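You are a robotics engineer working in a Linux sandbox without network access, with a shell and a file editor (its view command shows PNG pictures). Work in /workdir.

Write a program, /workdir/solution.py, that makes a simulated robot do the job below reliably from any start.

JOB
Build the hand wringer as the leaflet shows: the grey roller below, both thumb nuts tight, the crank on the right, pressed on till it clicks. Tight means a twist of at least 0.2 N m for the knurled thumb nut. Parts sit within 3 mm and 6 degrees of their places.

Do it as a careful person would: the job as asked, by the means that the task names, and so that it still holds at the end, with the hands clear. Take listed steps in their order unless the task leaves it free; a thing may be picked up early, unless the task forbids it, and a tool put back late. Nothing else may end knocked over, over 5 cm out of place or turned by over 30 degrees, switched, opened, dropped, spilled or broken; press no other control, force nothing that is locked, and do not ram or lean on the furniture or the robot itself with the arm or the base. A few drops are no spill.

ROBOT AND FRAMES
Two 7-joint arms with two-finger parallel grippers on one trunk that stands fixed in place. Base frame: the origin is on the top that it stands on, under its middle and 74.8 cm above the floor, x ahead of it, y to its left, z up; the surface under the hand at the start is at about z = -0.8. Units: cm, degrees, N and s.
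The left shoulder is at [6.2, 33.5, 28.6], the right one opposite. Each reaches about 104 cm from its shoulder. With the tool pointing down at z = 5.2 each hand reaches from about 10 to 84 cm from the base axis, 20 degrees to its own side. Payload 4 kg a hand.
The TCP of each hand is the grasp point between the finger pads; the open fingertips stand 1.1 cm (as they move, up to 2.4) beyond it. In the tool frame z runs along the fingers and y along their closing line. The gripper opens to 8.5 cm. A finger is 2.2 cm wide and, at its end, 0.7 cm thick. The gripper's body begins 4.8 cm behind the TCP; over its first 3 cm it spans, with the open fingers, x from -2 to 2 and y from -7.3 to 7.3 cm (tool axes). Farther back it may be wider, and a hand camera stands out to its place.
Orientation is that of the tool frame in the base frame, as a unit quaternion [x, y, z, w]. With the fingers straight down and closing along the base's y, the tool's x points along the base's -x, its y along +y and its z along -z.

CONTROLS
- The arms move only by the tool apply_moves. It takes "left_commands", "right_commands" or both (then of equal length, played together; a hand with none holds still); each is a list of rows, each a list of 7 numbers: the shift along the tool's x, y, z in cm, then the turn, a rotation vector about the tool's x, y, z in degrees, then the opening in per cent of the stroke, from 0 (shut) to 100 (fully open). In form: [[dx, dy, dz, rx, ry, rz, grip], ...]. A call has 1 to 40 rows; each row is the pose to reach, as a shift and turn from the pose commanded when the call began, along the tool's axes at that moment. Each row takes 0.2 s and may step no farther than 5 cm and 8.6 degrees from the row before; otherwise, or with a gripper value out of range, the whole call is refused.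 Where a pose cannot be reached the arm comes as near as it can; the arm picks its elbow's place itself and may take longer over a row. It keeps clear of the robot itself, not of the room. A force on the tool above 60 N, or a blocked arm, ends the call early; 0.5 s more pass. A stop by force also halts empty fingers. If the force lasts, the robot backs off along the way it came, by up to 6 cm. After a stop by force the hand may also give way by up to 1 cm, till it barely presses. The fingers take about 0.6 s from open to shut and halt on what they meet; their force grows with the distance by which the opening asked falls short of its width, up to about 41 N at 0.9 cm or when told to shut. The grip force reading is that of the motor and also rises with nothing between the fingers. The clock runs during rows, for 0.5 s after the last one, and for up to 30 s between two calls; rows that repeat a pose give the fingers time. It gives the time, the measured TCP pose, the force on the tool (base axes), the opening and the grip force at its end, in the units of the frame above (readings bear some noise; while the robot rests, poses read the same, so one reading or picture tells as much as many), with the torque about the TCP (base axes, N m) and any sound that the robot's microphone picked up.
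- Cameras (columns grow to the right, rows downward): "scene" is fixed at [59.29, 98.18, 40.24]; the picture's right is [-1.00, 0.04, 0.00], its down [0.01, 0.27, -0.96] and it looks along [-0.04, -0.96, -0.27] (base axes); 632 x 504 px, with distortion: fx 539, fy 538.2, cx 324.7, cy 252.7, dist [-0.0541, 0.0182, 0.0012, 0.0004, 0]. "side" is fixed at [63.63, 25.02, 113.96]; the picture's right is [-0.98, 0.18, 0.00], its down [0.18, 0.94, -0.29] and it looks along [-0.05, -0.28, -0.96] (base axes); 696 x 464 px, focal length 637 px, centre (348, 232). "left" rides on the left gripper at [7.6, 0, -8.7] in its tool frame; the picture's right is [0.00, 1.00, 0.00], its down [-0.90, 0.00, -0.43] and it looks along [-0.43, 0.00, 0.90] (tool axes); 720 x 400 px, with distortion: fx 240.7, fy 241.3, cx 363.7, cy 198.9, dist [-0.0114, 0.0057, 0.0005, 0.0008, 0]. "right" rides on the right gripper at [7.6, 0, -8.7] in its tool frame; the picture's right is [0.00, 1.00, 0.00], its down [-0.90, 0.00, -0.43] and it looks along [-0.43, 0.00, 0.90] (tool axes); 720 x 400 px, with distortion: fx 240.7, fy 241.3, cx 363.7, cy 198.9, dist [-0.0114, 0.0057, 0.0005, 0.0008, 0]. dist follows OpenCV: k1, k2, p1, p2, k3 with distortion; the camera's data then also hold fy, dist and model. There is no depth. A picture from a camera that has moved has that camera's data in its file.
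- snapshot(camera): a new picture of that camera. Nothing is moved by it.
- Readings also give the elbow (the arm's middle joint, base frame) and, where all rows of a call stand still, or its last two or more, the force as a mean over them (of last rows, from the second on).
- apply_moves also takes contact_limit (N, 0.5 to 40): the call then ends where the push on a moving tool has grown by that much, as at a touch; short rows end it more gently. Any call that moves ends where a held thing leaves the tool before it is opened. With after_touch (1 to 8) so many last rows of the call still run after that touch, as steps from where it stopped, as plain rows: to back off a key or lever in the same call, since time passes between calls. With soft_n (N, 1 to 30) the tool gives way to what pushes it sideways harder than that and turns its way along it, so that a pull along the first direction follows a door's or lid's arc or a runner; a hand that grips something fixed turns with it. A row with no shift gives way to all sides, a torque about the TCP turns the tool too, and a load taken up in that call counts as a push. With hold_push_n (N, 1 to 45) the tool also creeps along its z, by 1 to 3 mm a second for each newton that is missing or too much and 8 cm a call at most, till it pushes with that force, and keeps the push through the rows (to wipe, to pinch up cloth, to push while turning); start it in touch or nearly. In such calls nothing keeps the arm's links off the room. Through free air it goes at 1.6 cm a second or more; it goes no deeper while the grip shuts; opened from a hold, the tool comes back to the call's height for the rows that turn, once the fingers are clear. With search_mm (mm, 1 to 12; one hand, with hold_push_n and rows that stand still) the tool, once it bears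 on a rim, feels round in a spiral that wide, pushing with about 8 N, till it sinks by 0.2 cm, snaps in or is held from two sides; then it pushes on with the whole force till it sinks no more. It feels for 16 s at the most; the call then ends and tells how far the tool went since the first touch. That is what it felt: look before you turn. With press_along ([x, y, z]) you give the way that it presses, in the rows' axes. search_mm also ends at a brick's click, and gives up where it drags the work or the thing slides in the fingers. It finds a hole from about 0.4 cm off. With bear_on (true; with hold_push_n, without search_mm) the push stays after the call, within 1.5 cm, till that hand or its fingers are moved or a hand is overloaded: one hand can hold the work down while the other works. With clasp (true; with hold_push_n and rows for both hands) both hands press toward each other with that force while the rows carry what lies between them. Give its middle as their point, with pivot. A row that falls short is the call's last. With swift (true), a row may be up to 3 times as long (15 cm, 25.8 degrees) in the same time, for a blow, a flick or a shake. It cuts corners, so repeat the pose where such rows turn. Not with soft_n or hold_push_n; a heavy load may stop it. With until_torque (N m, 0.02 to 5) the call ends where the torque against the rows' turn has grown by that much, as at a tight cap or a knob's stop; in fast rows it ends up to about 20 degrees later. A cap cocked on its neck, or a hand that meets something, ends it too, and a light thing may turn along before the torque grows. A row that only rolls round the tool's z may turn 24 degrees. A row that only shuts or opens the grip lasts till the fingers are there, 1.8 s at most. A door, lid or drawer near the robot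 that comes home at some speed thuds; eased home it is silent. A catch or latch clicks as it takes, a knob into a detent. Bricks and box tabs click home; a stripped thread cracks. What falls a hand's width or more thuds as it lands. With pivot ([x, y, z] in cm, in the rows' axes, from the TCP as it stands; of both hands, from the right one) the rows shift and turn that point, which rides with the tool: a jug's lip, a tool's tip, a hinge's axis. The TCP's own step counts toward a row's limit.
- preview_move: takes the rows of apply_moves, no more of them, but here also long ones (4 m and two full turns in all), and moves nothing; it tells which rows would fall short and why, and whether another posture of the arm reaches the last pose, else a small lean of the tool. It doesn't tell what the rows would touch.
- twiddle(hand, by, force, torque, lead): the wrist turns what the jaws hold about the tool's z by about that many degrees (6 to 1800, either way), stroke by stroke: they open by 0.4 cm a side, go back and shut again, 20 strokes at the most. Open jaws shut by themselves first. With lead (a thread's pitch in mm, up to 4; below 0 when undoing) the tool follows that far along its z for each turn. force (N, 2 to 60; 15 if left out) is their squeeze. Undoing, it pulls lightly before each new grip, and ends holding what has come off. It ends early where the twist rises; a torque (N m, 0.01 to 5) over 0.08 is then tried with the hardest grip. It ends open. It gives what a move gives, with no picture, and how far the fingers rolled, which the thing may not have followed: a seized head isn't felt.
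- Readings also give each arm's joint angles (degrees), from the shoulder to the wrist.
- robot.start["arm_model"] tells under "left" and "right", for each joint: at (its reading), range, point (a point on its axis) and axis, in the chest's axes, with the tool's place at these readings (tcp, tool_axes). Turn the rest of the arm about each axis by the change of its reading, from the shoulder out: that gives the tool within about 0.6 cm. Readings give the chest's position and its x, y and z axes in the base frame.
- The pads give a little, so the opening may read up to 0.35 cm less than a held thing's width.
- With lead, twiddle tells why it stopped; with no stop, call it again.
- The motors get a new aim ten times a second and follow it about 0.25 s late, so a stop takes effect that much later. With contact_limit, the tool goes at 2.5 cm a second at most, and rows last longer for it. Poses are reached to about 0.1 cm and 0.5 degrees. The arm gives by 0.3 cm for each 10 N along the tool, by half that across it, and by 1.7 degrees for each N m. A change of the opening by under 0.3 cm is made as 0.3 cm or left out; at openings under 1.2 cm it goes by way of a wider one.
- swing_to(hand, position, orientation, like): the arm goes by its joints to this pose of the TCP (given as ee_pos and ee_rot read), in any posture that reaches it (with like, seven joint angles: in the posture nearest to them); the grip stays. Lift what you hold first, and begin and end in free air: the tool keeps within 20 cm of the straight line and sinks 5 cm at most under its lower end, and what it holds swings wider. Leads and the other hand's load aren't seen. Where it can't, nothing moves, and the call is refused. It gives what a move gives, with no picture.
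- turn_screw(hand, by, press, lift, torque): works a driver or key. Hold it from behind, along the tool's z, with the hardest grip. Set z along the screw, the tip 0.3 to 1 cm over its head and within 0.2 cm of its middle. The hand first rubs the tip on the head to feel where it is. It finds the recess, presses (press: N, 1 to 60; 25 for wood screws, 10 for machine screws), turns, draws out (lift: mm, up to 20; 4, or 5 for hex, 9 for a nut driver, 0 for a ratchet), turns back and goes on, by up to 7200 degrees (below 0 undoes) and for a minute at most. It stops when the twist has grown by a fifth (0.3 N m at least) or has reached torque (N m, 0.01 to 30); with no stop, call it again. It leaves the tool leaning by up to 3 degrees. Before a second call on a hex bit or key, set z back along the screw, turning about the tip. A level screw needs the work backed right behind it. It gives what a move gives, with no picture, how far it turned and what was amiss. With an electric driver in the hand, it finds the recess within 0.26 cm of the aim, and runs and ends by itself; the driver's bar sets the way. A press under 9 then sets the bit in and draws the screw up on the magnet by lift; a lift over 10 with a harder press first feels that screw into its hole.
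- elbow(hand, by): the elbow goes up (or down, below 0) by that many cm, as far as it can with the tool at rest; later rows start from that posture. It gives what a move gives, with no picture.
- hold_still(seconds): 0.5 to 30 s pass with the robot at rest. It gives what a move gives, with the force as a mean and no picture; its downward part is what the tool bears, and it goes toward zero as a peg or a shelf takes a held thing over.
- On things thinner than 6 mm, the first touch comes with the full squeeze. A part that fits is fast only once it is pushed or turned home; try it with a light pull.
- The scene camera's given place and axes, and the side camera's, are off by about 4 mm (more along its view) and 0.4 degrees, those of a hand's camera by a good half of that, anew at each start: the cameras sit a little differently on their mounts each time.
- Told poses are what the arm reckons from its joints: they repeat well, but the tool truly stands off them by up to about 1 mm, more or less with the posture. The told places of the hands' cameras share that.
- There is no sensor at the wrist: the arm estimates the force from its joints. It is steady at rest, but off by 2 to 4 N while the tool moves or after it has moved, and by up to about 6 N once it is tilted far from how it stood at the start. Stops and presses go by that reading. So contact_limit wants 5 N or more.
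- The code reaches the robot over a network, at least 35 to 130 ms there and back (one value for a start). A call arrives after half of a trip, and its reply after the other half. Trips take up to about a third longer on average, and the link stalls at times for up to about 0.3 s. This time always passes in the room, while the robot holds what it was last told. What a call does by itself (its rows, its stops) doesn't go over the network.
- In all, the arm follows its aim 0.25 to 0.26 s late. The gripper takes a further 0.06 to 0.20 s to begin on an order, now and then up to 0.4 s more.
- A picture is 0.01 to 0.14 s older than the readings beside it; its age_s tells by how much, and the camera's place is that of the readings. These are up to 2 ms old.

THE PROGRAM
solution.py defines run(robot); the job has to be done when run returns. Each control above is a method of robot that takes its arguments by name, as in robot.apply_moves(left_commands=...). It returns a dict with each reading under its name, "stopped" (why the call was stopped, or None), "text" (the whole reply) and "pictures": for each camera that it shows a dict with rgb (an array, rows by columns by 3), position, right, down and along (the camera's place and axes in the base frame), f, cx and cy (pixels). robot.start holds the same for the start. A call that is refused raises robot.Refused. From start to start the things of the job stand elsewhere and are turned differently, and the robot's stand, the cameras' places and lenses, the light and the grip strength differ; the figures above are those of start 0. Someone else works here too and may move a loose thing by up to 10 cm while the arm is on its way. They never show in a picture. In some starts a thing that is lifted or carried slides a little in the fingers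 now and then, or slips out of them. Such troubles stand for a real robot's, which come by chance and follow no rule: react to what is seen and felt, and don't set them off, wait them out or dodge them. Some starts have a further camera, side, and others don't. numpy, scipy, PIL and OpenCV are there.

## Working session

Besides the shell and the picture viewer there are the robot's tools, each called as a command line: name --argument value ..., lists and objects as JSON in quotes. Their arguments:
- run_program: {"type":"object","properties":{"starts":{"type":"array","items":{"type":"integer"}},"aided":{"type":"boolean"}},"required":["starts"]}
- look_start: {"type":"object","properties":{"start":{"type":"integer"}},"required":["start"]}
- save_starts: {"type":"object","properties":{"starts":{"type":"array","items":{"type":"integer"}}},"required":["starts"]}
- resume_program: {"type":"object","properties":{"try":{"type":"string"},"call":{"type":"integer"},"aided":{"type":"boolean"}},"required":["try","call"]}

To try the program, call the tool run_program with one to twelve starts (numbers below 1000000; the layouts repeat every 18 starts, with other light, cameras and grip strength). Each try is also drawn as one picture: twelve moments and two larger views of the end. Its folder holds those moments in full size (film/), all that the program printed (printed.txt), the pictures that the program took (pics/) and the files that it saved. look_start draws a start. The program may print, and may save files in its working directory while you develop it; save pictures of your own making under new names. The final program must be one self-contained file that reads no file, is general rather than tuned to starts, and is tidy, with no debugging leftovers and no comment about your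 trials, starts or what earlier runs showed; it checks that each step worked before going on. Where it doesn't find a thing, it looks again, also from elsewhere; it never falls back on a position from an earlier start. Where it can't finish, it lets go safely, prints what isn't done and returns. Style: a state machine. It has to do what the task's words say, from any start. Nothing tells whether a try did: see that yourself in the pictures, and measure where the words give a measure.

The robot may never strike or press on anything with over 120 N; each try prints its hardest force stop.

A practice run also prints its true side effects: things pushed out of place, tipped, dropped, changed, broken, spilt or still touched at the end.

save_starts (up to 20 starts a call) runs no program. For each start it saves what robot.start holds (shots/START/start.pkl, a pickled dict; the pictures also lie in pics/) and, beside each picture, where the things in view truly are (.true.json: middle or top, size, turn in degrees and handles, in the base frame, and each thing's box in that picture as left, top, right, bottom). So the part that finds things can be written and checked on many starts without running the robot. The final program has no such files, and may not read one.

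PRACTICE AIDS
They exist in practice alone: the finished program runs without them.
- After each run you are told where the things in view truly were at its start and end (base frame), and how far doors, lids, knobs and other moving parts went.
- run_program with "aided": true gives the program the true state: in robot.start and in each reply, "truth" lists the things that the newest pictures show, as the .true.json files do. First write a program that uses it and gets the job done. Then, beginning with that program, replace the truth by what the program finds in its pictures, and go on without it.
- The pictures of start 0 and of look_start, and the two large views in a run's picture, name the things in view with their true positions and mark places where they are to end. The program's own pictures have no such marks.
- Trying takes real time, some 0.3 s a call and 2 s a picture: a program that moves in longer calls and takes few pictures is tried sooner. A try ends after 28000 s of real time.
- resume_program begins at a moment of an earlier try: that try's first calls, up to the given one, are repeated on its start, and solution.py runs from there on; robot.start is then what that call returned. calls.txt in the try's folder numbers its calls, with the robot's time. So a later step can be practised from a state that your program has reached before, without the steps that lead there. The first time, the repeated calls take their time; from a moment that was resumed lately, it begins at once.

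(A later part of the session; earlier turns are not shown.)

```bash
cd /workdir && cat src/50_arms.py src/55_plan.py src/58_scout.py
```

```text
# ---------------------------------------------------------------- moving the arms

DOWN = turn("y", 180)
AT_REST = {hand: shift(22, side * 50, 42) @ turn("z", 180) @ DOWN for hand, side in zip(HANDS, (1, -1))}
NO_SPHERES = np.zeros((0, 4))


def other(hand):
    return HANDS[1 - HANDS.index(hand)]


class Arms:
    """The robot's two arms and its cameras: readings, straight moves and planned travel."""

    MARGIN = 1.5

    def __init__(self, robot):
        self.robot, self.reading = robot, robot.start
        chest = pose(np.array(robot.start["chest axes"]).T, robot.start["chest position"])
        self.kinematics = {hand: Kinematics(robot.start["arm_model"][hand], chest) for hand in HANDS}
        self.asked = {hand: FULL_OPENING for hand in HANDS}
        self.corrections = {camera: np.eye(4) for camera in (*HANDS, "scene", "side")}
        self.gains = {camera: np.ones(3) for camera in self.corrections}
        self.random = np.random.default_rng(0)

    def tool(self, hand):
        return pose(Rotation.from_quat(self.reading[f"{hand}_ee_rot"]).as_matrix(), self.reading[f"{hand}_ee_pos"])

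    def joints(self, hand):
        return np.array(self.reading[f"{hand}_joint angles"])

    def opening(self, hand):
        return self.reading[f"{hand}_opening"]

    def force(self, hand):
        return np.array(self.reading[f"{hand}_force"])

    def body(self, hand):
        """A few large spheres (x, y, z, radius) over an arm as it stands."""
        coarse = np.array([(0, -3.5, -2, 4.5), (0, 3.5, -2, 4.5), (0, 0, -8, 7.5), (5, 0, -13, 7), (0, 0, -23, 5.5)])
        (centres,), radii = self.kinematics[hand].spheres(self.joints(hand), coarse)
        return np.c_[centres, radii]

    def view(self, camera, picture=None):
        picture = picture or self.robot.snapshot(camera=camera)["pictures"][camera]
        view = View(camera, picture, self.corrections[camera], self.gains[camera])
        for hand in HANDS:
            if hand == camera:
                view.mask_gripper(self.tool(hand), self.opening(hand))
            else:
                (centres,), radii = self.kinematics[hand].spheres(self.joints(hand), hand_spheres(self.opening(hand)))
                view.mask_spheres(centres, radii)
        return view

    def call(self, control, **arguments):
        """Runs one of the robot's controls; returns why it stopped early, if it did."""
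        try:
            self.reading = getattr(self.robot, control)(**arguments)
        except self.robot.Refused as refusal:
            raise Setback(f"{control} was refused: {refusal}") from refusal
        return self.reading["stopped"]

    def play(self, hand, tools, opening=None, **options):
        """Plays one row for each tool pose; returns why that stopped early, if it did."""
        if opening is not None:
            self.asked[hand] = float(np.clip(opening, 0, FULL_OPENING))
        for first in range(0, len(tools), 40):
            steps = inverse(tools[first - 1] if first else self.tool(hand)) @ np.array(tools[first:first + 40])
            rows = np.c_[steps[:, :3, 3], np.degrees(rotation_vector(steps)),
                         np.full(len(steps), 100 * self.asked[hand] / FULL_OPENING)]
            stopped = self.call("apply_moves", **{f"{hand}_commands": rows.round(4).tolist()}, **options)
            if stopped:
                return stopped
        return None

    def move(self, hand, *ends, step=4.5, **options):
        return self.play(hand, line(self.tool(hand), ends, step), **options)

    def set_fingers(self, hand, opening):
        return self.play(hand, [self.tool(hand)], opening)

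    def travel(self, hand, goal, obstacles, on_tool, then=(), opening=None):
        """Takes the tool to the goal round the obstacles, in a posture that can go on through the poses of then."""
        merit, tools, postures = -np.inf, None, None
        for route in self._routes(hand, goal, obstacles, on_tool, line(goal, then, 2.0)):
            if route[0] > merit:
                merit, tools, postures = route
            if merit >= self.MARGIN:
                break
        if postures is None:
            raise Setback(f"there is no clear way for the {hand} arm")
        if tools is None:
            self.play(hand, [self.tool(hand)], opening)
            for joints, tool in zip(postures, self.kinematics[hand].forward(postures)[0]):
                if self.call("swing_to", hand=hand, position=tool[:3, 3].tolist(), like=joints.tolist(),
                             orientation=Rotation.from_matrix(tool[:3, :3]).as_quat().tolist()):
                    raise Setback(f"the {hand} arm was stopped: {self.reading['stopped']}")
            tools = line(self.tool(hand), [goal])
        stopped = self.play(hand, tools, opening)
        distance, angle = apart(self.tool(hand), goal)
        if stopped or distance > 0.8 or angle > 3:
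            raise Setback(f"the {hand} arm fell short by {distance:.1f} cm: {stopped or 'out of reach'}")

    def _routes(self, hand, goal, obstacles, on_tool, then):
        """Ways as (merit, tool poses, postures); without tool poses where rows would lead to a poor posture."""
        kinematics, start = self.kinematics[hand], self.joints(hand)
        (ends,), (awkward,) = kinematics.postures(goal)
        slack = kinematics.slack(ends)
        costs = awkward + np.abs(ends - start).max(axis=1) / 120 + np.maximum(15 - slack, 0) / 4
        for index in [i for i in np.argsort(costs) if slack[i] > 0][:6]:
            onward = kinematics.follow(ends[index], [goal, *then])
            if onward is None or obstacles.clearance(*kinematics.spheres(onward, NO_SPHERES)).min() < 0.3:
                continue
            for corners in self._detours(kinematics, start, onward[0]):
                path = np.vstack([np.linspace(a, b, int(np.abs(b - a).max()) + 2) for a, b in itertools.pairwise(corners)])
                margin = self._margin(kinematics, path, obstacles, on_tool, (0, -1))
                if margin < 0.4:
                    continue
                tools = self._rows(self.tool(hand), kinematics.forward(path)[0], goal)
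                taken = kinematics.follow(start, tools + then)
                postures = np.array([b for a, b in itertools.pairwise(corners) if b is not a])
                if taken is not None and self._margin(kinematics, [start, *taken], obstacles, NO_SPHERES, (0,)) > 0.3:
                    yield margin, tools, postures
                yield margin - 1, None, postures
                if margin >= self.MARGIN:
                    break

    def _detours(self, kinematics, start, end):
        """Rows of postures from start to end: straight, then over ever greater heights, then by random ways."""
        yield [start, end]
        for height in (14, 21, 28, 35, 42):
            raised = [self._raised(kinematics, joints, height) for joints in (start, end)]
            yield [start, *raised, end]
        for _ in range(30):
            height = self.random.uniform(15, 40)
            raised = [self._raised(kinematics, joints, height) for joints in (start, end)]
            middle = np.mean(raised, axis=0) + self.random.normal(0, [25, 20, 15, 20, 15, 20, 40])
            if kinematics.slack(middle) > 5:
                yield [start, raised[0], middle, raised[1], end]

    @staticmethod
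    def _raised(kinematics, joints, height):
        """The posture with the tool lifted to a height, drawn in toward the shoulder as far as that needs."""
        tool = kinematics.forward(joints)[0][0]
        lift = height - tool[2, 3]
        inward = unit((kinematics.shoulder - tool[:3, 3]) * [1, 1, 0])
        for pull in (0, 0.25, 0.5, 1.0) if lift > 0 else ():
            taken = kinematics.follow(joints, line(tool, [shift(*(lift * (UP + pull * inward))) @ tool], 8))
            if taken is not None and kinematics.slack(taken[-1]) > 3:
                return taken[-1]
        return joints

    def _margin(self, kinematics, path, obstacles, on_tool, ends):
        """The gap that a path keeps; it may shrink toward the given ends, where the hand is meant to be near things."""
        centres, radii = kinematics.spheres(path, on_tool)
        gaps = obstacles.clearance(centres, radii, self.MARGIN + 0.2)
        excused = [gaps[end] - 0.15 + 0.15 * np.linalg.norm(centres[:, 0] - centres[end, 0], axis=1) for end in ends]
        return gaps[gaps < np.min(excused, axis=0)].min(initial=self.MARGIN)

    @staticmethod
    def _rows(start, tools, goal):
        """Thins a dense path out to the longest steps that a row allows."""
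        kept = [start]
        for tool, following in zip(tools, [*tools[1:], goal]):
            distance, angle = apart(kept[-1], following)
            if distance > 4.8 or angle > 8.4:
                kept.append(tool)
        return line(start, [*kept[1:], goal], 4.9, 8.5)



# ---------------------------------------------------------------- choosing grasps

# A way to pinch a part: axes whose y is the closing line, how wide it is there, where, how far the fingertips reach
# past that point, how unwelcome that pinch is, and whether the part can be fitted with it.
Pinch = namedtuple("Pinch", "axes width centre overlap cost fitting")
ALONG_X, ALONG_Y, ALONG_Z = turn("z", 90), np.eye(4), turn("x", 90)
ASKEW = lying("x", -20, 20)
ROLLER_PINCHES = [Pinch(ALONG_Y, 4.0, (x, 0, 0), 0.9, abs(x) / 4, True) for x in (-3.5, -2, 0, 2, 3.5)]
PINCHES = {
    "liner": [Pinch(ALONG_X, 2.3, (0, 0, 6.9), 0.8, 0, True),
              *(Pinch(ALONG_X, 2.3, (0, 0, z), 0.8, 0.2, False) for z in (1.3, 4.1)),
              *(Pinch(ALONG_Y, 3.4, (0, 0, z), 0.2, 1, False) for z in (1.3, 6.9)),
              Pinch(ALONG_Y, 3.4, (0, 0, 4.1), 0.3, 0.5, False),
              *(Pinch(axes @ skew, width + 0.3, (0, 0, 4.1), 0.0, 5, False)
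                for axes, width in ((ALONG_X, 2.3), (ALONG_Y, 3.4)) for skew in lying("z", -15, 15))],
    "block": [Pinch(ALONG_X, 2.3, (0, 0, 2.48), 0.5, 0, True), Pinch(ALONG_Y, 3.4, (0, 0, 2.48), 0.4, 0.5, False),
              *(Pinch(axes, 0.95, (0, 0, 4.4), 0.5, 1.5, False) for axes in lying("z", 0, 45, 90, 135))],
    "spring": [Pinch(ALONG_X, 1.9, (0, 0, 1.3), 0.7, 0, True), Pinch(ALONG_X, 1.9, (0, 0, 1.1), 0.0, 1, False)],
    "nut": [Pinch(ALONG_X, 2.58, (0, 0, 1.15), 0.65, 0, True), Pinch(ALONG_X, 2.58, (0, 0, 1.2), 0.3, 1, False)],
    "bar": [*(Pinch(ALONG_Y, 1.6, (x, 0, 1.7), overlap, abs(x) / 8 + cost, True)
              for x in (-2.5, 0, 2.5) for overlap, cost in ((0.7, 0), (0.2, 1))),
            *(Pinch(skew, 2.1, (0, 0, 1.8), 0.3, 4, False) for skew in ASKEW),
            Pinch(ALONG_Y, 2.0, (0, 0, 0.4), 0.5, 1, False), Pinch(ALONG_Z, 2.32, (0, 0, 1.16), 0.6, 1, False)],
    "grey roller": ROLLER_PINCHES,
    "yellow roller": ROLLER_PINCHES,
    "crank": [Pinch(ALONG_Z, 2.36, (2.15, 0, 0), 0.65, 0, True), Pinch(ALONG_Z, 2.36, (1.9, 0, 0), 0.2, 1, True),
              *(Pinch(ALONG_Z @ skew, 2.36, (2.15, 0, 0), 0.3, 2, True) for skew in ASKEW),
              Pinch(ALONG_Y, 2.36, (1.4, 0, 0), 0.5, 0, True), Pinch(ALONG_X, 0.78, (0.39, 0, -3.0), 0.4, 1, False)],
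}
PARKING_RESTS = {"liner": lying("x", 0, 90) + lying("y", 90), "nut": lying("x", 0, 90), "bar": lying("x", 0, 90),
                 "crank": RESTS["crank"][0] + lying("y", -90)}
FINGER_PLAY = 0.8

Grasp = namedtuple("Grasp", "tool pinch")
Transfer = namedtuple("Transfer", "cost hand thing grasp start goal fitting")


@functools.cache
def grasps(kind):
    """All tool poses, in a part's axes, in which only the finger pads meet it."""
    itself, found = Obstacles([Thing(kind, np.eye(4))]), []
    for pinch, flip, angle in itertools.product(PINCHES[kind], (0, 180), range(-180, 180, 15)):
        tool = (shift(*pinch.centre) @ pinch.axes @ turn("z", flip) @ DOWN @ turn("y", angle)
                @ shift(z=pinch.overlap - fingertip(pinch.width)))
        way_in = [tool @ shift(z=-back) for back in range(4)]
        if itself.tool_clearance(way_in, hand_spheres(pinch.width + 0.5)).min() > 0.12:
            found.append(Grasp(tool, pinch))
    return found


def twins(kind):
    """Turns that leave a part looking the same."""
    about_z = [turn("z", angle) for angle in range(0, 360, 15 if kind in ROUND else 180)]
    if kind == "spring":
        return about_z + [shift(z=2.2) @ turn("x", 180) @ twin for twin in about_z]
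    if kind.endswith("roller"):
        return [twin @ roll for twin in about_z[:1 + (kind == "grey roller")] for roll in lying("x", 0, -12, 12)]
    return about_z[:1] if kind == "crank" else about_z


class Planner:
    """Finds the hand and grasp that take a part to its seat, by way of a place on the board where that is needed."""

    REGRASP, STAND_OFF = 6.0, 6.0

    def __init__(self, scene, arms):
        self.scene, self.arms = scene, arms
        self.failures = []

    def plan_any(self, things, seat):
        return min((self.plan(thing, seat) for thing in things), key=lambda transfer: transfer.cost)

    def plan(self, thing, seat, held=None):
        """The next transfer of a thing toward its seat; held is the transfer under way, if it is in the fingers."""
        picking, starts = self._picking(thing, held)
        fitting, goals = self._costs(thing, self.scene.frame.pose @ seated_poses(seat), seat)
        direct = self._cheapest(thing, picking + fitting, starts, inverse(self.scene.frame.pose) @ goals, True)
        if direct.cost < picking.min() + fitting.min() + self.REGRASP:
            return direct
        parking, parks = self._costs(thing, self._parks(thing))
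        extra = self.REGRASP * (2 if thing.kind.endswith("roller") else 1)
        onward = fitting.min(axis=0)
        for _ in range(2):
            from_park = parking + (parking + onward).min(axis=(1, 2), keepdims=True) + extra
            onward = np.minimum(onward, from_park.min(axis=0))
        return min(direct, self._cheapest(thing, picking + from_park, starts, parks, False), key=lambda t: t.cost)

    def put_down(self, held):
        """A transfer that sets the held thing down where that is easiest."""
        picking, starts = self._picking(held.thing, held)
        parking, parks = self._costs(held.thing, self._parks(held.thing))
        return self._cheapest(held.thing, picking + parking, starts, parks, False)

    def _picking(self, thing, held):
        costs, starts = self._costs(thing, [thing.pose])
        if held:
            costs[0] = [[0 if grasp is held.grasp and hand == held.hand else np.inf for hand in HANDS]
                        for grasp in grasps(thing.kind)]
        return costs, starts

    @staticmethod
    def _cheapest(thing, costs, starts, goals, fitting):
        place, grasp, hand = np.unravel_index(costs.argmin(), costs.shape)
        return Transfer(costs.min(), HANDS[hand], thing, grasps(thing.kind)[grasp], starts[0, grasp, hand],
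                        goals[place, grasp, hand], fitting)

    def _parks(self, thing):
        """Poses in which the thing could rest at the roomiest spots of the board."""
        spots = np.array([self.scene.board.pose @ shift(x, y) for x in range(-30, 31, 2) for y in range(-10, 13, 2)])
        room = Obstacles(self.scene.things(thing)).tool_clearance(spots, np.array([[0, 0, 1.0, 0], [0, 0, 9, 0]]), 10)
        parks = []
        for _ in range(6):
            spot = spots[room.argmax()]
            room[np.linalg.norm(spots[:, :3, 3] - spot[:3, 3], axis=1) < 10] = -np.inf
            for rest in PARKING_RESTS.get(thing.kind, [np.eye(4)]):
                parks += [spot @ place for place in resting(thing.kind, rest, np.arange(0, 360, 30))]
        return parks

    def _costs(self, thing, places, seat=None):
        """The cost of holding the thing by (place, grasp, hand), and the twin pose of the place that goes with it."""
        ways, scene = grasps(thing.kind), self.scene
        poses = np.array(places)[:, None] @ twins(thing.kind)
        tools = poses[:, :, None] @ [grasp.tool for grasp in ways]
        raised, rolled, steep = np.moveaxis(np.degrees(np.arcsin(np.clip(tools[..., 2, :3], -1, 1))), -1, 0)
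        slant = 90 + steep
        costs = np.where(slant < 63, (slant / 35) ** 2 + np.abs(rolled) / 12, np.inf) + [g.pinch.cost for g in ways]
        things, ground = Obstacles(scene.things(thing), scene.unexplored()), Obstacles(boxes=scene.ground())
        if seat:
            long = thing.shape.radius > 8
            costs += np.abs(raised - 22 * long) / (15 if long else 60)
            costs[..., [not grasp.pinch.fitting for grasp in ways]] = np.inf
            costs[(slant > 1) & (seat.kind == "nut")] = np.inf
            away = scene.frame.pose[:3, :3] @ way_out(seat) * hover_distance(seat)
        else:
            away = 3 * UP
            if len(places) > 1:
                costs[things.tool_clearance(places, thing.shape.spheres(np.eye(4))) < 1] = np.inf
        widths = np.array([grasp.pinch.width for grasp in ways])
        for width in set(widths):
            chosen = np.isfinite(costs) & (widths == width)
            spheres = hand_spheres(width + FINGER_PLAY)
            spheres[spheres[:, 2] < -9, 3] += 0.6
            costs[chosen] += self._tightness(ground.tool_clearance(tools[chosen], spheres, 0.6), 0.18, 0.6)
            chosen &= np.isfinite(costs)
            path = [shift(*(share * away)) @ tools[chosen] for share in np.linspace(0, 1, 8 if seat else 1)]
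            path += [tools[chosen] @ shift(z=-back) for back in (2, 4, self.STAND_OFF)]
            costs[chosen] += self._tightness(np.min([things.tool_clearance(p, spheres, 1) for p in path], axis=0), 0.1, 1)
        chosen, both = np.isfinite(costs), np.stack([costs, costs], axis=-1)
        path = (shift(*away) @ tools[chosen], tools[chosen] @ shift(z=-self.STAND_OFF))
        for index, hand in enumerate(HANDS):
            strains = [self.strain(hand, tools[chosen]), *map(self.arms.kinematics[hand].strain, path)]
            both[chosen, index] += np.max(strains, axis=0)
            if seat and seat.kind == "crank" and hand == self.backing_hand():
                both[..., index] = np.inf
        return both.min(axis=1), poses[np.arange(len(poses))[:, None, None], both.argmin(axis=1)]

    @staticmethod
    def _tightness(gaps, least, ample):
        return np.where(gaps >= least, 2 * (ample - gaps) / (ample - least), np.inf)

    def strain(self, hand, tools):
        """How hard tool poses are to reach past the tall things and the other arm; those that failed count more."""
        kinematics, idle = self.arms.kinematics[hand], other(hand)
        costs = kinematics.strain(tools)
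        within = np.isfinite(costs)
        centres, radii = kinematics.spheres(kinematics.postures(tools[within], (0,))[0][:, 0], NO_SPHERES)
        resting_arm = [(shift(x, y, 60), (7, 7, 25)) for x, y, _ in (self.arms.kinematics[idle].shoulder, AT_REST[idle][:3, 3])]
        tall = Obstacles([thing for thing in self.scene.things() if thing.shape.high[2] > 15], resting_arm)
        across = -centres[:, -1, 1] * np.sign(kinematics.shoulder[1])
        costs[within] += self._tightness(tall.clearance(centres, radii, 5), 0.8, 5) + np.maximum(across, 0) / 20
        for failed in (tool for failed_hand, tool in self.failures if failed_hand == hand):
            alike = (tools[:, :3, :3] * failed[:3, :3]).sum(axis=(1, 2)) > 1 + 2 * np.cos(np.radians(20))
            costs += 5 * (alike & (np.linalg.norm(tools[:, :3, 3] - failed[:3, 3], axis=1) < 3))
        return costs

    def backing_hand(self):
        """The hand on the frame's left, which takes the push on the crank."""
        return min(HANDS, key=lambda hand: self.arms.kinematics[hand].shoulder @ self.scene.frame.pose[:3, 0])


# ---------------------------------------------------------------- getting about and looking round

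class Scout:
    """Takes one arm at a time through the scene, with the other out of the way, and picks places to look from."""

    def __init__(self, scene, arms, planner):
        self.scene, self.arms, self.planner = scene, arms, planner
        self.samples = {hand: arms.view(hand, arms.robot.start["pictures"][hand]) for hand in HANDS}

    def obstacles(self, hand, unknown_parts=False):
        boxes = self.scene.ground() + self.scene.unexplored() + [(self.scene.board.pose, (52, 25, 8.5))] * unknown_parts
        return Obstacles(self.scene.things(), boxes, self.arms.body(other(hand)))

    def go(self, hand, goal, opening=None, load=NO_SPHERES, then=(), unknown_parts=False):
        """Travels to a tool pose; one that cannot be reached is avoided from then on."""
        on_tool = np.vstack([hand_spheres(width) for width in (self.arms.opening(hand), opening) if width is not None])
        try:
            self.arms.travel(hand, goal, self.obstacles(hand, unknown_parts), np.vstack([on_tool, load]), then, opening)
        except Setback:
            self.planner.failures.append((hand, then[0] if then else goal))
            raise

    def rest(self, hand):
        if apart(self.arms.tool(hand), AT_REST[hand])[0] > 2:
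            self.go(hand, AT_REST[hand])

    def survey(self):
        """Pictures of the whole board and the table round it."""
        board = self.scene.board.pose
        points = carry(board, lattice(np.arange(-50, 45, 4), np.arange(-20, 24, 4), (1,)))
        tools = [board @ shift(x, y, z) @ turn("z", yaw) @ DOWN @ turn("y", tilt) for x, y, z, yaw, tilt
                 in lattice(np.arange(-40, 41, 10), (-14, -4, 6), (19, 26), np.arange(0, 360, 45), (0, 18))]
        wanted = np.ones(len(points))
        return [view for hand in HANDS for view in self._look_over(hand, np.array(tools), points, wanted, 4, 32)]

    def inspect(self, centre, radius):
        """Close pictures of what lies round a point, from several sides."""
        ring = lathe("z", [(0, radius), (0, radius / 2), (2, 0)], centre, sides=8)
        tools = np.array([shift(*centre) @ turn("z", yaw) @ DOWN @ turn("y", tilt) @ shift(-3, 0, -back) for yaw, tilt, back
                          in lattice(np.arange(0, 360, 20), (-30, -10, 10, 30, 50), (8 + radius / 2, 12 + radius / 2))])
        hand = max(HANDS, key=lambda hand: (self.planner.strain(hand, tools) < 2).mean()
                   + 0.25 * (apart(self.arms.tool(hand), AT_REST[hand])[0] > 2))
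        return self._look_over(hand, tools, ring, np.ones(len(ring)), 2 if radius < 6 else 4, 22)

    def _look_over(self, hand, tools, points, wanted, count, near):
        """Takes each picture from where it shows the most of the points that are still wanted."""
        self.rest(other(hand))
        sample, views = self.samples[hand], []
        costs = self.planner.strain(hand, tools) + self.arms.random.uniform(0, 0.5, len(tools))
        usable = costs < 3
        usable[usable] = self.obstacles(hand, near > 25).tool_clearance(tools[usable], hand_spheres(FULL_OPENING)) > 2
        tools, costs = tools[usable], costs[usable]
        postures = self.arms.kinematics[hand].postures(tools)[0][:, 0]
        eyes = np.array([sample.moved_to(tool).pose[:3, 3] for tool in tools])

        def shown(index, things=()):
            sharpness = np.minimum(1, (near / np.linalg.norm(points - eyes[index], axis=1)) ** 2)
            return in_sight(sample.moved_to(tools[index]), points, things) * sharpness

        gains = np.array([shown(index) for index in range(len(tools))])
        for _ in range(min(count + 3, len(tools))):
            effort = 0.02 * costs + np.abs(postures - self.arms.joints(hand)).max(axis=1) / 2500
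            leading = np.argsort(effort - gains @ wanted / wanted.sum())[:25]
            gains[leading] = [shown(index, self.scene.things()) for index in leading]
            index = leading[(effort - gains @ wanted / wanted.sum())[leading].argmin()]
            costs[np.linalg.norm(eyes - eyes[index], axis=1) < 12] += 10
            try:
                self.go(hand, tools[index], FULL_OPENING, unknown_parts=near > 25)
            except Setback as setback:
                print(f"looking from elsewhere: {setback}")
                continue
            wanted *= 1 - 0.6 * gains[index]
            views.append(self.arms.view(hand))
            if len(views) == count:
                break
        if not views:
            raise Setback(f"the {hand} arm found no place to look from")
        return views
```

```bash
cd /workdir && cat src/35_fit.py src/38_search.py src/40_scene.py
```

```text
# ---------------------------------------------------------------- fitting shapes to pictures

class Thing:
    """Something in the room, the pose that it is believed to have, and how well pictures have borne that out."""

    def __init__(self, kind, place):
        self.kind, self.shape, self.pose, self.score = kind, SHAPES[kind], place, 0.0

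    @property
    def middle(self):
        return carry(self.pose, self.shape.middle)

    def hides(self, view, points, behind=0.0):
        """Whether the thing covers the points, or those that lie so much farther along the same rays."""
        eye, local = (carry(inverse(self.pose), p) for p in (view.pose[:3, 3], points))
        return self.shape.hides(eye, local + behind * unit(local - eye))

    def overlaps(self, other):
        return (other.shape.distances(carry(inverse(other.pose) @ self.pose, self.shape.inner)) < 0.1).mean() > 0.15


def best(*things):
    return max(things, key=lambda thing: thing.score)


def in_sight(view, points, others):
    shown = view.shows(view.project(points))
    for thing in others:
        if shown.any():
            shown[shown] = ~thing.hides(view, points[shown])
    return shown


class Outline:
    """The edges of a thing as one picture should show them; their normals point out of the thing."""

    def __init__(self, thing, view, others=(), most=1500):
        shape, others = thing.shape, [other for other in others if other is not thing]
        eye = carry(inverse(thing.pose), view.pose[:3, 3])
        seen, rim, thinning = shape.edges_seen(eye, most)
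        shown = in_sight(view, carry(thing.pose, np.vstack([shape.points[seen], shape.inner])), others)
        self.inner = carry(thing.pose, shape.inner[shown[len(seen):]])
        self.share = shown[:len(seen)].mean() if len(seen) else 0.0
        seen, rim = seen[shown[:len(seen)]], rim[shown[:len(seen)]]
        local, tangents = shape.points[seen], shape.tangents[seen]
        outward = unit(np.cross(tangents, local - eye))
        outward *= np.where((outward * (shape.normal_a + shape.normal_b)[seen]).sum(1) < 0, -1, 1)[:, None]
        beside = local + outward * (3.2 / view.focal[0] * carry(inverse(view.pose) @ thing.pose, local)[:, 2:])
        rim[rim] = np.isinf(shape.entry(eye, beside[rim])[0])
        self.view, self.paint, self.rim, self.outer = view, shape.paints[0], rim, carry(thing.pose, beside[rim])
        self.points = carry(thing.pose, local)
        self.pixels, self.slopes = view.project(self.points), view.slopes(self.points)
        along, out = ((self.slopes @ (v @ thing.pose[:3, :3].T)[..., None])[..., 0] for v in (tangents, outward))
        self.normals = unit(along)[:, ::-1] * [1, -1]
        self.normals *= np.where((self.normals * out).sum(1) < 0, -1, 1)[:, None]
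        self.lengths = np.linalg.norm(along, axis=1) * shape.lengths[seen] * thinning
        self.bins = np.int32(np.arctan2(*self.normals.T[::-1]) / np.pi * View.BINS + View.BINS + 0.5) % View.BINS

    def matches(self, reach):
        """For each edge sample, how many pixels outward the likeliest edge lies, and how distinct it is."""
        steps = np.arange(-reach - 1.5, reach + 1.51, 0.5)
        places = self.pixels[:, None] + steps[:, None] * self.normals[:, None]
        aside = (self.normals[:, ::-1] * [1, -1])[:, None]
        profiles = sample(self.view.image, np.array([places - aside, places, places + aside]))
        across = np.linalg.norm((profiles[:, :, 2:] - profiles[:, :, :-2]).mean(axis=0), axis=-1)
        along = np.linalg.norm(profiles[2] - profiles[0], axis=-1)[:, 2:-2] / 2
        before, at, after = across[:, :-2], across[:, 1:-1], across[:, 2:]
        distinct = at ** 2 / (at ** 2 + 2 * along ** 2 + 30) * ((at >= before) & (at > after))
        best = (distinct * at ** 0.25 * np.exp(-1.4 * (steps[2:-2] / reach) ** 2)).argmax(axis=1)
        before, at, after, distinct = (a[np.arange(len(best)), best] for a in (before, at, after, distinct))
        return steps[2:-2][best] + np.clip((after - before) / (2 * at - before - after + 1e-6), -1, 1) / 4, distinct

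    def equations(self, reach):
        """Each sample's miss in pixels and its weight in a least-squares fit."""
        misses, distinct = self.matches(reach)
        weights = distinct * np.minimum(self.lengths / 4, 1.5) * np.where(self.rim, 1, 0.6)
        return misses, weights / (1 + (misses / (0.4 * reach)) ** 2) * (1.5 / reach)

    def rates(self, axes):
        """How the samples' pixels move outward with shifts along and turns about the given axes."""
        pulls = (self.normals[:, None] @ self.slopes)[:, 0] @ axes[:3, :3]
        return np.c_[pulls, np.cross(carry(inverse(axes), self.points), pulls)]

    def colour(self, offsets):
        """How well the thing's colour fills the outline and ends there, for each offset of the thing."""
        chart = self.view.paint(self.paint)
        inside, outside = (self.view.look_up(chart, self._shifted(points, offsets)).mean(axis=1) if len(points) else 0.3
                           for points in (self.inner, self.outer))
        return inside - outside

    def scan(self, offsets, slack):
        """A rough agreement with the picture for each offset of the thing."""
        edges = self.view.look_up(self.view.edges(slack), self._shifted(self.points, offsets), self.bins)
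        return np.float32(edges) @ self._importance() + 0.3 * self.colour(offsets)

    def agreement(self):
        """From about 0 where the picture shows nothing of the kind to 1 where every edge is in its place."""
        misses, distinct = self.matches(2.0)
        edges = (np.sqrt(distinct) * np.exp(-0.5 * (misses / 0.8) ** 2)) @ self._importance()
        return 0.7 * edges + 0.3 * np.mean(self.colour(np.zeros((1, 3))))

    def _importance(self):
        """The edges within the outline count nearly as much as the outline, however few they are."""
        totals = np.where(self.rim, self.lengths @ self.rim, self.lengths @ ~self.rim)
        weights = self.lengths / (totals + 0.1 * self.lengths.sum())
        return weights / weights.sum()

    def _shifted(self, points, offsets):
        moves = np.float32(offsets) @ np.float32(self.view.slopes(points)).reshape(-1, 3).T
        return moves.reshape(len(offsets), -1, 2) + np.float32(self.view.project(points))


def outlines(thing, views, others=(), most=1500):
    drawn = (Outline(thing, view, others, most) for view in views)
    return [outline for outline in drawn if len(outline.points) > 5]


def agreement(thing, views, others=()):
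    """How well the pictures bear out a thing's pose; it counts for less where none of them shows much of it."""
    drawn = outlines(thing, views, others)
    if not drawn:
        return 0.0
    mean = np.average([o.agreement() for o in drawn], weights=[o.lengths.sum() ** 2 for o in drawn])
    return mean * min(1.0, 0.4 + 2 * max(o.share for o in drawn))


def stiffness(spread):
    """Weights that hold a fit near its first guess, from spreads in cm and in degrees."""
    return 1 / np.r_[spread[:3], np.radians(spread[3:])] ** 2


def fit(kind, guess, views, others, spread, axes=None, reaches=(4, 3, 3, 2, 2, 1.5)):
    """A thing moved from a guessed pose onto the pictures' edges, by about the spread along and about the axes."""
    thing = Thing(kind, guess)
    axes = shift(*thing.middle) if axes is None else axes
    first, hold, step = inverse(axes) @ thing.pose, np.diag(stiffness(spread)), np.zeros(6)
    if kind in SPIN_AXIS:
        spin = first[:3, SPIN_AXIS[kind]]
        hold[3:, 3:] += 1e8 * np.outer(spin, spin)
    for reach in reaches:
        normal, pull = hold.copy(), -hold @ step
        for outline in outlines(thing, views, others):
            (misses, weights), rates = outline.equations(reach), outline.rates(axes)
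            normal += rates.T @ (weights[:, None] * rates)
            pull += rates.T @ (weights * misses)
        step += np.linalg.solve(normal, pull)
        thing.pose = axes @ nudge(step) @ first
    thing.score = agreement(thing, views, others)
    return thing


def lattice(*axes):
    return np.stack(np.meshgrid(*axes, indexing="ij"), axis=-1).reshape(-1, len(axes))


def pad_strips(view):
    """The grey strips on the finger pads, which tie a hand's camera to its gripper."""
    return [Thing("pad strip", view.tool @ shift(0, side * (view.opening / 2 + 0.435), fingertip(view.opening)))
            for side in (-1, 1)]


def mount_offset(views):
    """Roughly how far a hand's camera sits off its told place, along its own axes."""
    offsets = lattice(np.linspace(-0.6, 0.6, 21), np.linspace(-0.6, 0.6, 21), np.linspace(-1, 1, 21))
    scores = -0.05 * (offsets ** 2).sum(axis=1)
    for view in views[:3]:
        whole = view.unmasked()
        whole.pose = view.told
        for strip in pad_strips(view):
            scores += Outline(strip, whole).scan(-offsets @ view.told[:3, :3].T, 1.0)
    return offsets[scores.argmax()]


def calibrate(things, views, corrections, spread=(2, 2, 1, 0.02, 0.02, 10)):
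    """Fits things that stand level, the hand cameras' mounts and each picture's own small offset all at once."""
    hold = np.concatenate([stiffness([0.3] * 3 + [0.15] * 3)] * 2 + [stiffness([0.03] * 3 + [0.04] * 3)] * len(views)
                          + [stiffness(spread)] * len(things))
    steps, firsts = np.zeros((len(hold) // 6, 6)), [thing.pose for thing in things]
    steps[:2, :3] = [mount_offset([view for view in views if view.camera == hand]) for hand in HANDS]
    for reach in (*np.repeat((8, 6, 4, 3, 2, 1.5), 3), None):
        corrections.update(zip(HANDS, map(nudge, steps)))
        for view, step in zip(views, steps[2:]):
            view.pose = view.told @ corrections[view.camera] @ nudge(step)
        for thing, first, step in zip(things, firsts, steps[2 + len(views):]):
            thing.pose = first @ nudge(step)
        if reach is None:
            return
        normal, pull = np.diag(hold), -hold * steps.ravel()
        for index, view in enumerate(views):
            for thing in (*things, *pad_strips(view)):
                for outline in outlines(thing, [view if thing in things else view.unmasked()], things):
                    misses, weights = outline.equations(reach if thing in things else min(reach, 3))
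                    rates = np.zeros((len(misses), *steps.shape))
                    rates[:, HANDS.index(view.camera)] = -outline.rates(view.pose)
                    if thing in things:
                        rates[:, 2 + index] = -outline.rates(view.pose)
                        rates[:, 2 + len(views) + things.index(thing)] = outline.rates(thing.pose)
                    rates = rates.reshape(len(misses), -1)
                    normal += rates.T @ (weights[:, None] * rates)
                    pull += rates.T @ (weights * misses)
        steps += np.linalg.solve(normal, pull).reshape(-1, 6)

# ---------------------------------------------------------------- searching the pictures

LEVEL, LEANING = (1, 1, 0.03, 0.3, 0.3, 20), (0.5, 0.5, 0.3, 15, 15, 20)
FRAME_FOUND, LIKELY, FOUND, SURE = 0.42, 0.48, 0.54, 0.65


def lying(axis, *angles):
    return [turn(axis, angle) for angle in angles]


# The ways in which each kind of thing comes to rest: first the usual ones, then the rare ones.
RESTS = {
    "liner": (lying("x", 0, 180), lying("x", 90) + lying("y", 90)),
    "block": (lying("x", 0), lying("x", 25, 58, 120) + lying("y", 25, 60, 76, 107)),
    "spring": (lying("x", 0, 90), lying("x", 45)),
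    "nut": (lying("x", 0, 180), lying("x", 46, 90)),
    "bar": (lying("x", 0) + lying("y", 3.5), lying("x", 90, 142, 180)),
    "crank": ([turn("y", -2.3) @ rest for rest in lying("x", 86, -86)], lying("y", -90, 55)),
    "grey roller": (lying("x", 0), []),
    "yellow roller": (lying("x", 0), []),
}
ROUND = ("spring", "nut")


def resting(kind, rest, yaws):
    """Poses of a thing that rests in one way on the plane z = 0, with its middle over the origin."""
    shape = SHAPES[kind]
    x, y, _ = carry(rest, shape.inner.mean(axis=0) if kind in ("crank", "yellow roller") else shape.middle)
    if abs(rest[2, 2]) > 0.9999 and kind in (*ROUND, "liner", "block", "bar", "grey roller", "frame"):
        yaws = yaws[:1] if kind in ROUND else yaws[yaws < yaws[0] + 180]
    return [turn("z", yaw) @ shift(-x, -y, -carry(rest, shape.corners)[:, 2].min()) @ rest for yaw in yaws]


def search(kind, views, others, poses, offsets, spread=LEVEL, axes=None, slack=1.5):
    """The best fit among the poses, each tried at all the offsets."""
    guesses = []
    for place in poses:
        drawn = outlines(Thing(kind, place), views, others, most=200)
        if drawn:
            scores = sum(o.share * o.scan(offsets, slack) for o in drawn) / (sum(o.share for o in drawn) + 0.2)
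            guesses.append((scores.max(), shift(*offsets[scores.argmax()]) @ place))
    reaches = (3 * slack, 3 * slack, 2 * slack, 3, 2, 2, 1.5)
    return best(Thing(kind, poses[0]), *(fit(kind, guess, views, others, spread, axes, reaches)
                                         for _, guess in sorted(guesses, key=lambda guess: -guess[0])[:3]))


def likely_spots(kind, views, known, board, near=(0, 0), radius=np.inf):
    """Places, in the board's axes, where all pictures show the colour of that kind; the likeliest first."""
    shape, cell = SHAPES[kind], 0.5
    heights = {"liner": (0.6, 1.0, 3, 6), "block": (0.1, 1.2, 2.4), "spring": (0.1, 1.1), "bar": (0.2, 1.0),
               "crank": (0.3, 1.2), "frame": (1.0,)}.get(kind, (1.6,))
    xs, ys = np.arange(-55, 55, cell), np.arange(-20, 26, cell)
    grid = lattice(xs, ys, heights)
    points = carry(board.pose, grid)
    pixels = [view.project(points) for view in views]
    paints = np.array([v.look_up(v.paint(shape.paints[0]), p) * v.shows(p) for v, p in zip(views, pixels)])
    some = np.flatnonzero((paints.max(axis=0) > 0.4) & (np.linalg.norm(grid[:, :2] - near, axis=1) < radius))
    weights = np.array([v.shows(p[some]) * v.focal[0] / 8 / np.linalg.norm(points[some] - v.pose[:3, 3], axis=1)
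                        for v, p in zip(views, pixels)])
    for (index, view), thing in itertools.product(enumerate(views), [*known, Thing("floor", board.pose)]):
        weights[index] *= ~thing.hides(view, points[some], 99 if thing.shape.paints[0] == shape.paints[0] else 1.5)
    votes = np.zeros(len(points))
    votes[some] = (weights * paints[:, some]).sum(axis=0) / (weights.sum(axis=0) + 0.3)
    heat = ramp(votes, 0.3, 0.9).reshape(len(xs), len(ys), -1)
    heat = (np.minimum.accumulate(heat, axis=2) if kind == "liner" else heat).mean(axis=2)
    cells, spots = grid[::len(heights), :2].reshape(len(xs), len(ys), 2), []
    for _ in range(8):
        blurred = ndimage.gaussian_filter(heat, 0.25 * shape.radius / cell, mode="constant")
        if blurred.max() < 0.06:
            break
        centre = cells.reshape(-1, 2)[blurred.argmax()]
        for _ in range(3):
            mass = heat * (np.linalg.norm(cells - centre, axis=2) < (1.8 if kind == "block" else shape.radius))
            centre = np.average(cells.reshape(-1, 2), axis=0, weights=mass.ravel() + 1e-12)
        heat = heat - mass
        spots.append(centre)
    return spots


def identify(kinds, spot, views, known, board):
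    """Which of the kinds lies at a spot on or beside the board, and how."""
    centre = carry(board.pose, [[*spot, 1.5]])
    views = sorted((view for view in views if in_sight(view, centre, known)[0]),
                   key=lambda view: np.linalg.norm(centre - view.pose[:3, 3]))
    beyond, found = (np.abs(spot) - BOARD_HALF).max(), Thing("board", board.pose)
    for stage, kind in itertools.product((0, 1), kinds):
        if stage and found.score > SURE + 0.05:
            break
        radius = SHAPES[kind].radius
        steps = np.linspace(-1, 1, 15) * (0.5 + min(0.4 * radius, 3))
        sunk = [0] if beyond < -2 else [1] if beyond > radius + 1 else [0, 0.5, 1]
        offsets = lattice(steps, steps, -BOARD_THICKNESS * np.array(sunk)) @ board.pose[:3, :3].T
        for rest in RESTS[kind][stage]:
            poses = resting(kind, rest, np.arange(0, 360, 15 if radius < 4 else 10 if radius < 8 else 5))
            thing = search(kind, views[:4], known, board.pose @ shift(*spot) @ poses, offsets)
            if thing.score > max(FOUND, found.score) - 0.14 and len(views) > 1:
                leaning = fit(kind, fit(kind, thing.pose, views[:6], known, LEANING).pose, views[:4], known, LEANING)
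                leaning.score -= 0.035
                thing = best(thing, leaning)
            thing.score -= 0.03 * (rest[2, 2] < -0.3)
            found = best(found, thing)
    return found

# ---------------------------------------------------------------- what is known of the room

class Scene:
    """The frame, what stands round it, the loose parts and those already fitted."""

    SEARCH_ORDER = (("yellow roller",), ("grey roller",), ("bar",), ("crank",), ("liner",), ("block", "nut"), ("spring",))

    def __init__(self, shoulders):
        self.fixed = [Thing("mast", np.eye(4))] + [Thing("column", shift(x, y)) for x, y, _ in shoulders]
        self.board = self.frame = self.leaflet = None
        self.loose, self.phantoms = [], []
        self.fitted = {}

    def things(self, without=None):
        fitted = [Thing(seat.kind, self.frame.pose @ place) for seat, place in self.fitted.items()]
        return [t for t in (self.frame, self.leaflet, *self.fixed, *fitted, *self.loose) if t not in (None, without)]

    def ground(self):
        """The board and the table, as boxes."""
        return [(self.board.pose @ shift(z=-5), (*BOARD_HALF, 5)),
                (self.board.pose @ shift(z=-5 - BOARD_THICKNESS), (150, 150, 5))]

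    def unexplored(self):
        """Boxes over the space that the cameras have not shown to be free."""
        boxes = [(self.board.pose @ shift(x), (40, 150, 21)) for x in (-97, 97)]
        boxes.append((self.board.pose @ shift(y=85), (150, 40, 21)))
        if self.leaflet is None:
            boxes.append((self.board.pose @ shift(0, 27, 11) @ turn("x", -30), (36, 5, 16)))
        return boxes

    def find_frame(self, views):
        """Looks for the frame anywhere in front of the robot; returns whether it was found."""
        area = self.board or Thing("board", shift(52, 0, 0.4) @ turn("z", 90))
        known = [t for t in (self.leaflet, *self.fixed, *self.loose) if t is not None]
        steps, heights = np.linspace(-4.5, 4.5, 15), (0,) if self.board else (-0.8, 0, 0.8)
        frame = Thing("frame", area.pose)
        for spot in likely_spots("frame", views, known, area)[:2]:
            poses = area.pose @ shift(*spot) @ resting("frame", np.eye(4), np.arange(-90, 90, 5))
            frame = best(frame, search("frame", views, known, poses, lattice(steps, steps, heights), slack=2.5,
                                       spread=LEVEL if self.board else (2, 2, 0.3, 0.02, 0.02, 20)))
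        if frame.score > FRAME_FOUND:
            self.frame = frame
        return frame.score > FRAME_FOUND and self._find_front(views)

    def _find_front(self, views):
        """Turns the frame's pose so that its FRONT label faces -y; returns whether the pictures show the label."""
        label, greens = lattice(np.linspace(-3, 3, 9), (-4.9, -4.5, -4.1), (0.95,)), []
        for place in (self.frame.pose, self.frame.pose @ turn("z", 180)):
            points = carry(place, label)
            seen = np.concatenate([view.look_up(view.paint("green"), view.project(points))
                                   [in_sight(view, points, [self.frame])] for view in views])
            greens.append((seen.sum() + 5) / (len(seen) + 10))
        if abs(greens[0] - greens[1]) < 0.3:
            return False
        self.frame.pose = self.frame.pose @ turn("z", 180 * np.argmin(greens))
        self.board = self.board or Thing("board", self.frame.pose @ inverse(FRAME_ON_BOARD))
        return True

    def board_colour(self, views):
        points = carry(self.board.pose, lattice(np.arange(-35, 36), np.arange(-14, 15), (0,)))
        colours = np.vstack([sample(view.raw, view.project(points[in_sight(view, points, [self.frame])]))
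                             for view in views]) + 1.0
        red, _, blue = np.log(colours / colours[:, 1:2]).T
        return np.median(colours[np.argsort(np.hypot(red, blue + 0.06))[:len(colours) * 3 // 4]], axis=0)

    def find_fixtures(self, views):
        """The two wooden holders on the board, and the leaflet behind it."""
        for x in (-19, 19):
            steps = np.linspace(-2, 2, 15)
            holder = search("holder", views, self.things(), [self.board.pose @ shift(x, 0.5)], lattice(steps, steps, (0,)))
            if holder.score > 0.4:
                self.fixed.append(holder)
        self.find_leaflet(views)

    def find_leaflet(self, views):
        self.leaflet = None
        poses = [self.board.pose @ shift(x, y, -BOARD_THICKNESS) @ turn("z", yaw)
                 for x, y, yaw in lattice(np.arange(-18, 19, 6), (26, 32, 38), np.arange(-18, 19, 6))]
        middle = Thing("leaflet", poses[len(poses) // 2])
        facing = sorted(views, key=lambda view: -Outline(middle, view).share)[:4]
        steps = np.linspace(-3, 3, 9)
        leaflet = search("leaflet", facing, [self.frame], poses, lattice(steps, steps, (0,)), slack=4)
        if leaflet.score > 0.3:
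            # Its printed grid resembles its own edges, so the colour decides where along its plane it stands.
            xs, rises = np.arange(-42, 42.1, 1.0), np.array([0.1, 0.3, 0.5, 0.7])
            sheet = carry(leaflet.pose, [(x, 15 * rise - 9.5, 26.4 * rise) for x in xs for rise in rises])
            votes = sum(view.look_up(view.paint("white") - view.paint("wood"), view.project(sheet))
                        * in_sight(view, sheet, [self.frame, *self.fixed]) for view in views)
            votes = np.clip(votes.reshape(len(xs), -1).sum(axis=1), -4, 1)
            place = leaflet.pose @ shift(xs[np.convolve(votes, np.ones(43), "same").argmax()])
            self.leaflet = fit("leaflet", place, views, [self.frame], LEVEL, reaches=(12, 12, 8, 6, 4, 3))

    def missing(self):
        """How many parts of each kind are neither fitted nor known to lie somewhere."""
        return Counter(seat.kind for seat in SEATS if seat not in self.fitted) - Counter(t.kind for t in self.loose)

    def find_parts(self, views, centre=None, radius=np.inf):
        """Looks for the missing parts, everywhere or round a point."""
        centre = np.zeros(2) if centre is None else carry(inverse(self.board.pose), centre)[:2]
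        for kinds in self.SEARCH_ORDER:
            wanted, found, sure = Counter({kind: self.missing()[kind] for kind in kinds}), [], []
            for spot in likely_spots(kinds[0], views, self.things(), self.board, centre, radius) if +wanted else ():
                thing = identify(list(+wanted), spot, views, self.things() + sure, self.board)
                if thing.score > SURE:
                    sure.append(thing)
                    wanted[thing.kind] -= 1
                elif thing.score > LIKELY and not any(thing.overlaps(phantom) for phantom in self.phantoms):
                    found.append(thing)
            for thing in sorted(sure + found, key=lambda thing: -thing.score):
                if self.missing()[thing.kind] and not any(thing.overlaps(known) for known in self.things()):
                    self.loose.append(thing)

    def follow_frame(self, views, others=()):
        """Fits the frame anew where it stood; returns whether the pictures still show it there."""
        level = inverse(self.board.pose) @ self.frame.pose
        level = self.board.pose @ shift(*level[:2, 3]) @ turn("z", np.degrees(np.arctan2(level[1, 0], level[0, 0])))
        others, steps = [*self.things(self.frame), *others], np.linspace(-1.5, 1.5, 15)
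        frame = fit("frame", level, views, others, (0.3, 0.3, 0.08, 0.1, 0.1, 2))
        if frame.score < SURE:
            frame = best(frame, search("frame", views, others, level @ lying("z", -6, -4, -2, 0, 2, 4, 6),
                                       lattice(steps, steps, (0,))))
        if frame.score > FRAME_FOUND:
            self.frame = frame
        return frame.score > FRAME_FOUND

    def find_at_seat(self, seat, views):
        """The best fit of a part in its seat or somewhere on the way to it."""
        aside = np.linspace(-0.3, 0.3, 5)
        offsets = lattice(aside, aside, np.arange(-0.2, hover_distance(seat) - 1, 0.15))
        offsets = np.roll(offsets, seat.kind == "crank", axis=1) @ self.frame.pose[:3, :3].T
        places, others = self.frame.pose @ seated_poses(seat), self.things()
        seated = search(seat.kind, views, others, places, np.zeros((1, 3)), (0.05,) * 3 + (1.5,) * 3)
        elsewhere = search(seat.kind, views, others, places, offsets, (0.2,) * 3 + (4,) * 3)
        return elsewhere if elsewhere.score > seated.score + 0.06 else seated

    def is_seated(self, seat, thing):
        out, aside, askew = self.misfit(seat, thing.pose)
        return thing.score > LIKELY and abs(out) < 0.25 and aside < 0.25 and askew < 5

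    def misfit(self, seat, place):
        """How far a pose is out of a seat along the way in, how far it is beside that way, and how far askew."""
        local = inverse(self.frame.pose) @ place
        offset = local[:3, 3] - seat.position
        axes = [SPIN_AXIS.get(seat.kind, 0)] if seat.kind in (*SPIN_AXIS, "crank") else [0, 2]
        askew = np.degrees(np.arccos(min(1.0, *np.abs(local[axes, axes]))))
        return offset @ way_out(seat), np.linalg.norm(np.cross(offset, way_out(seat))), askew
```

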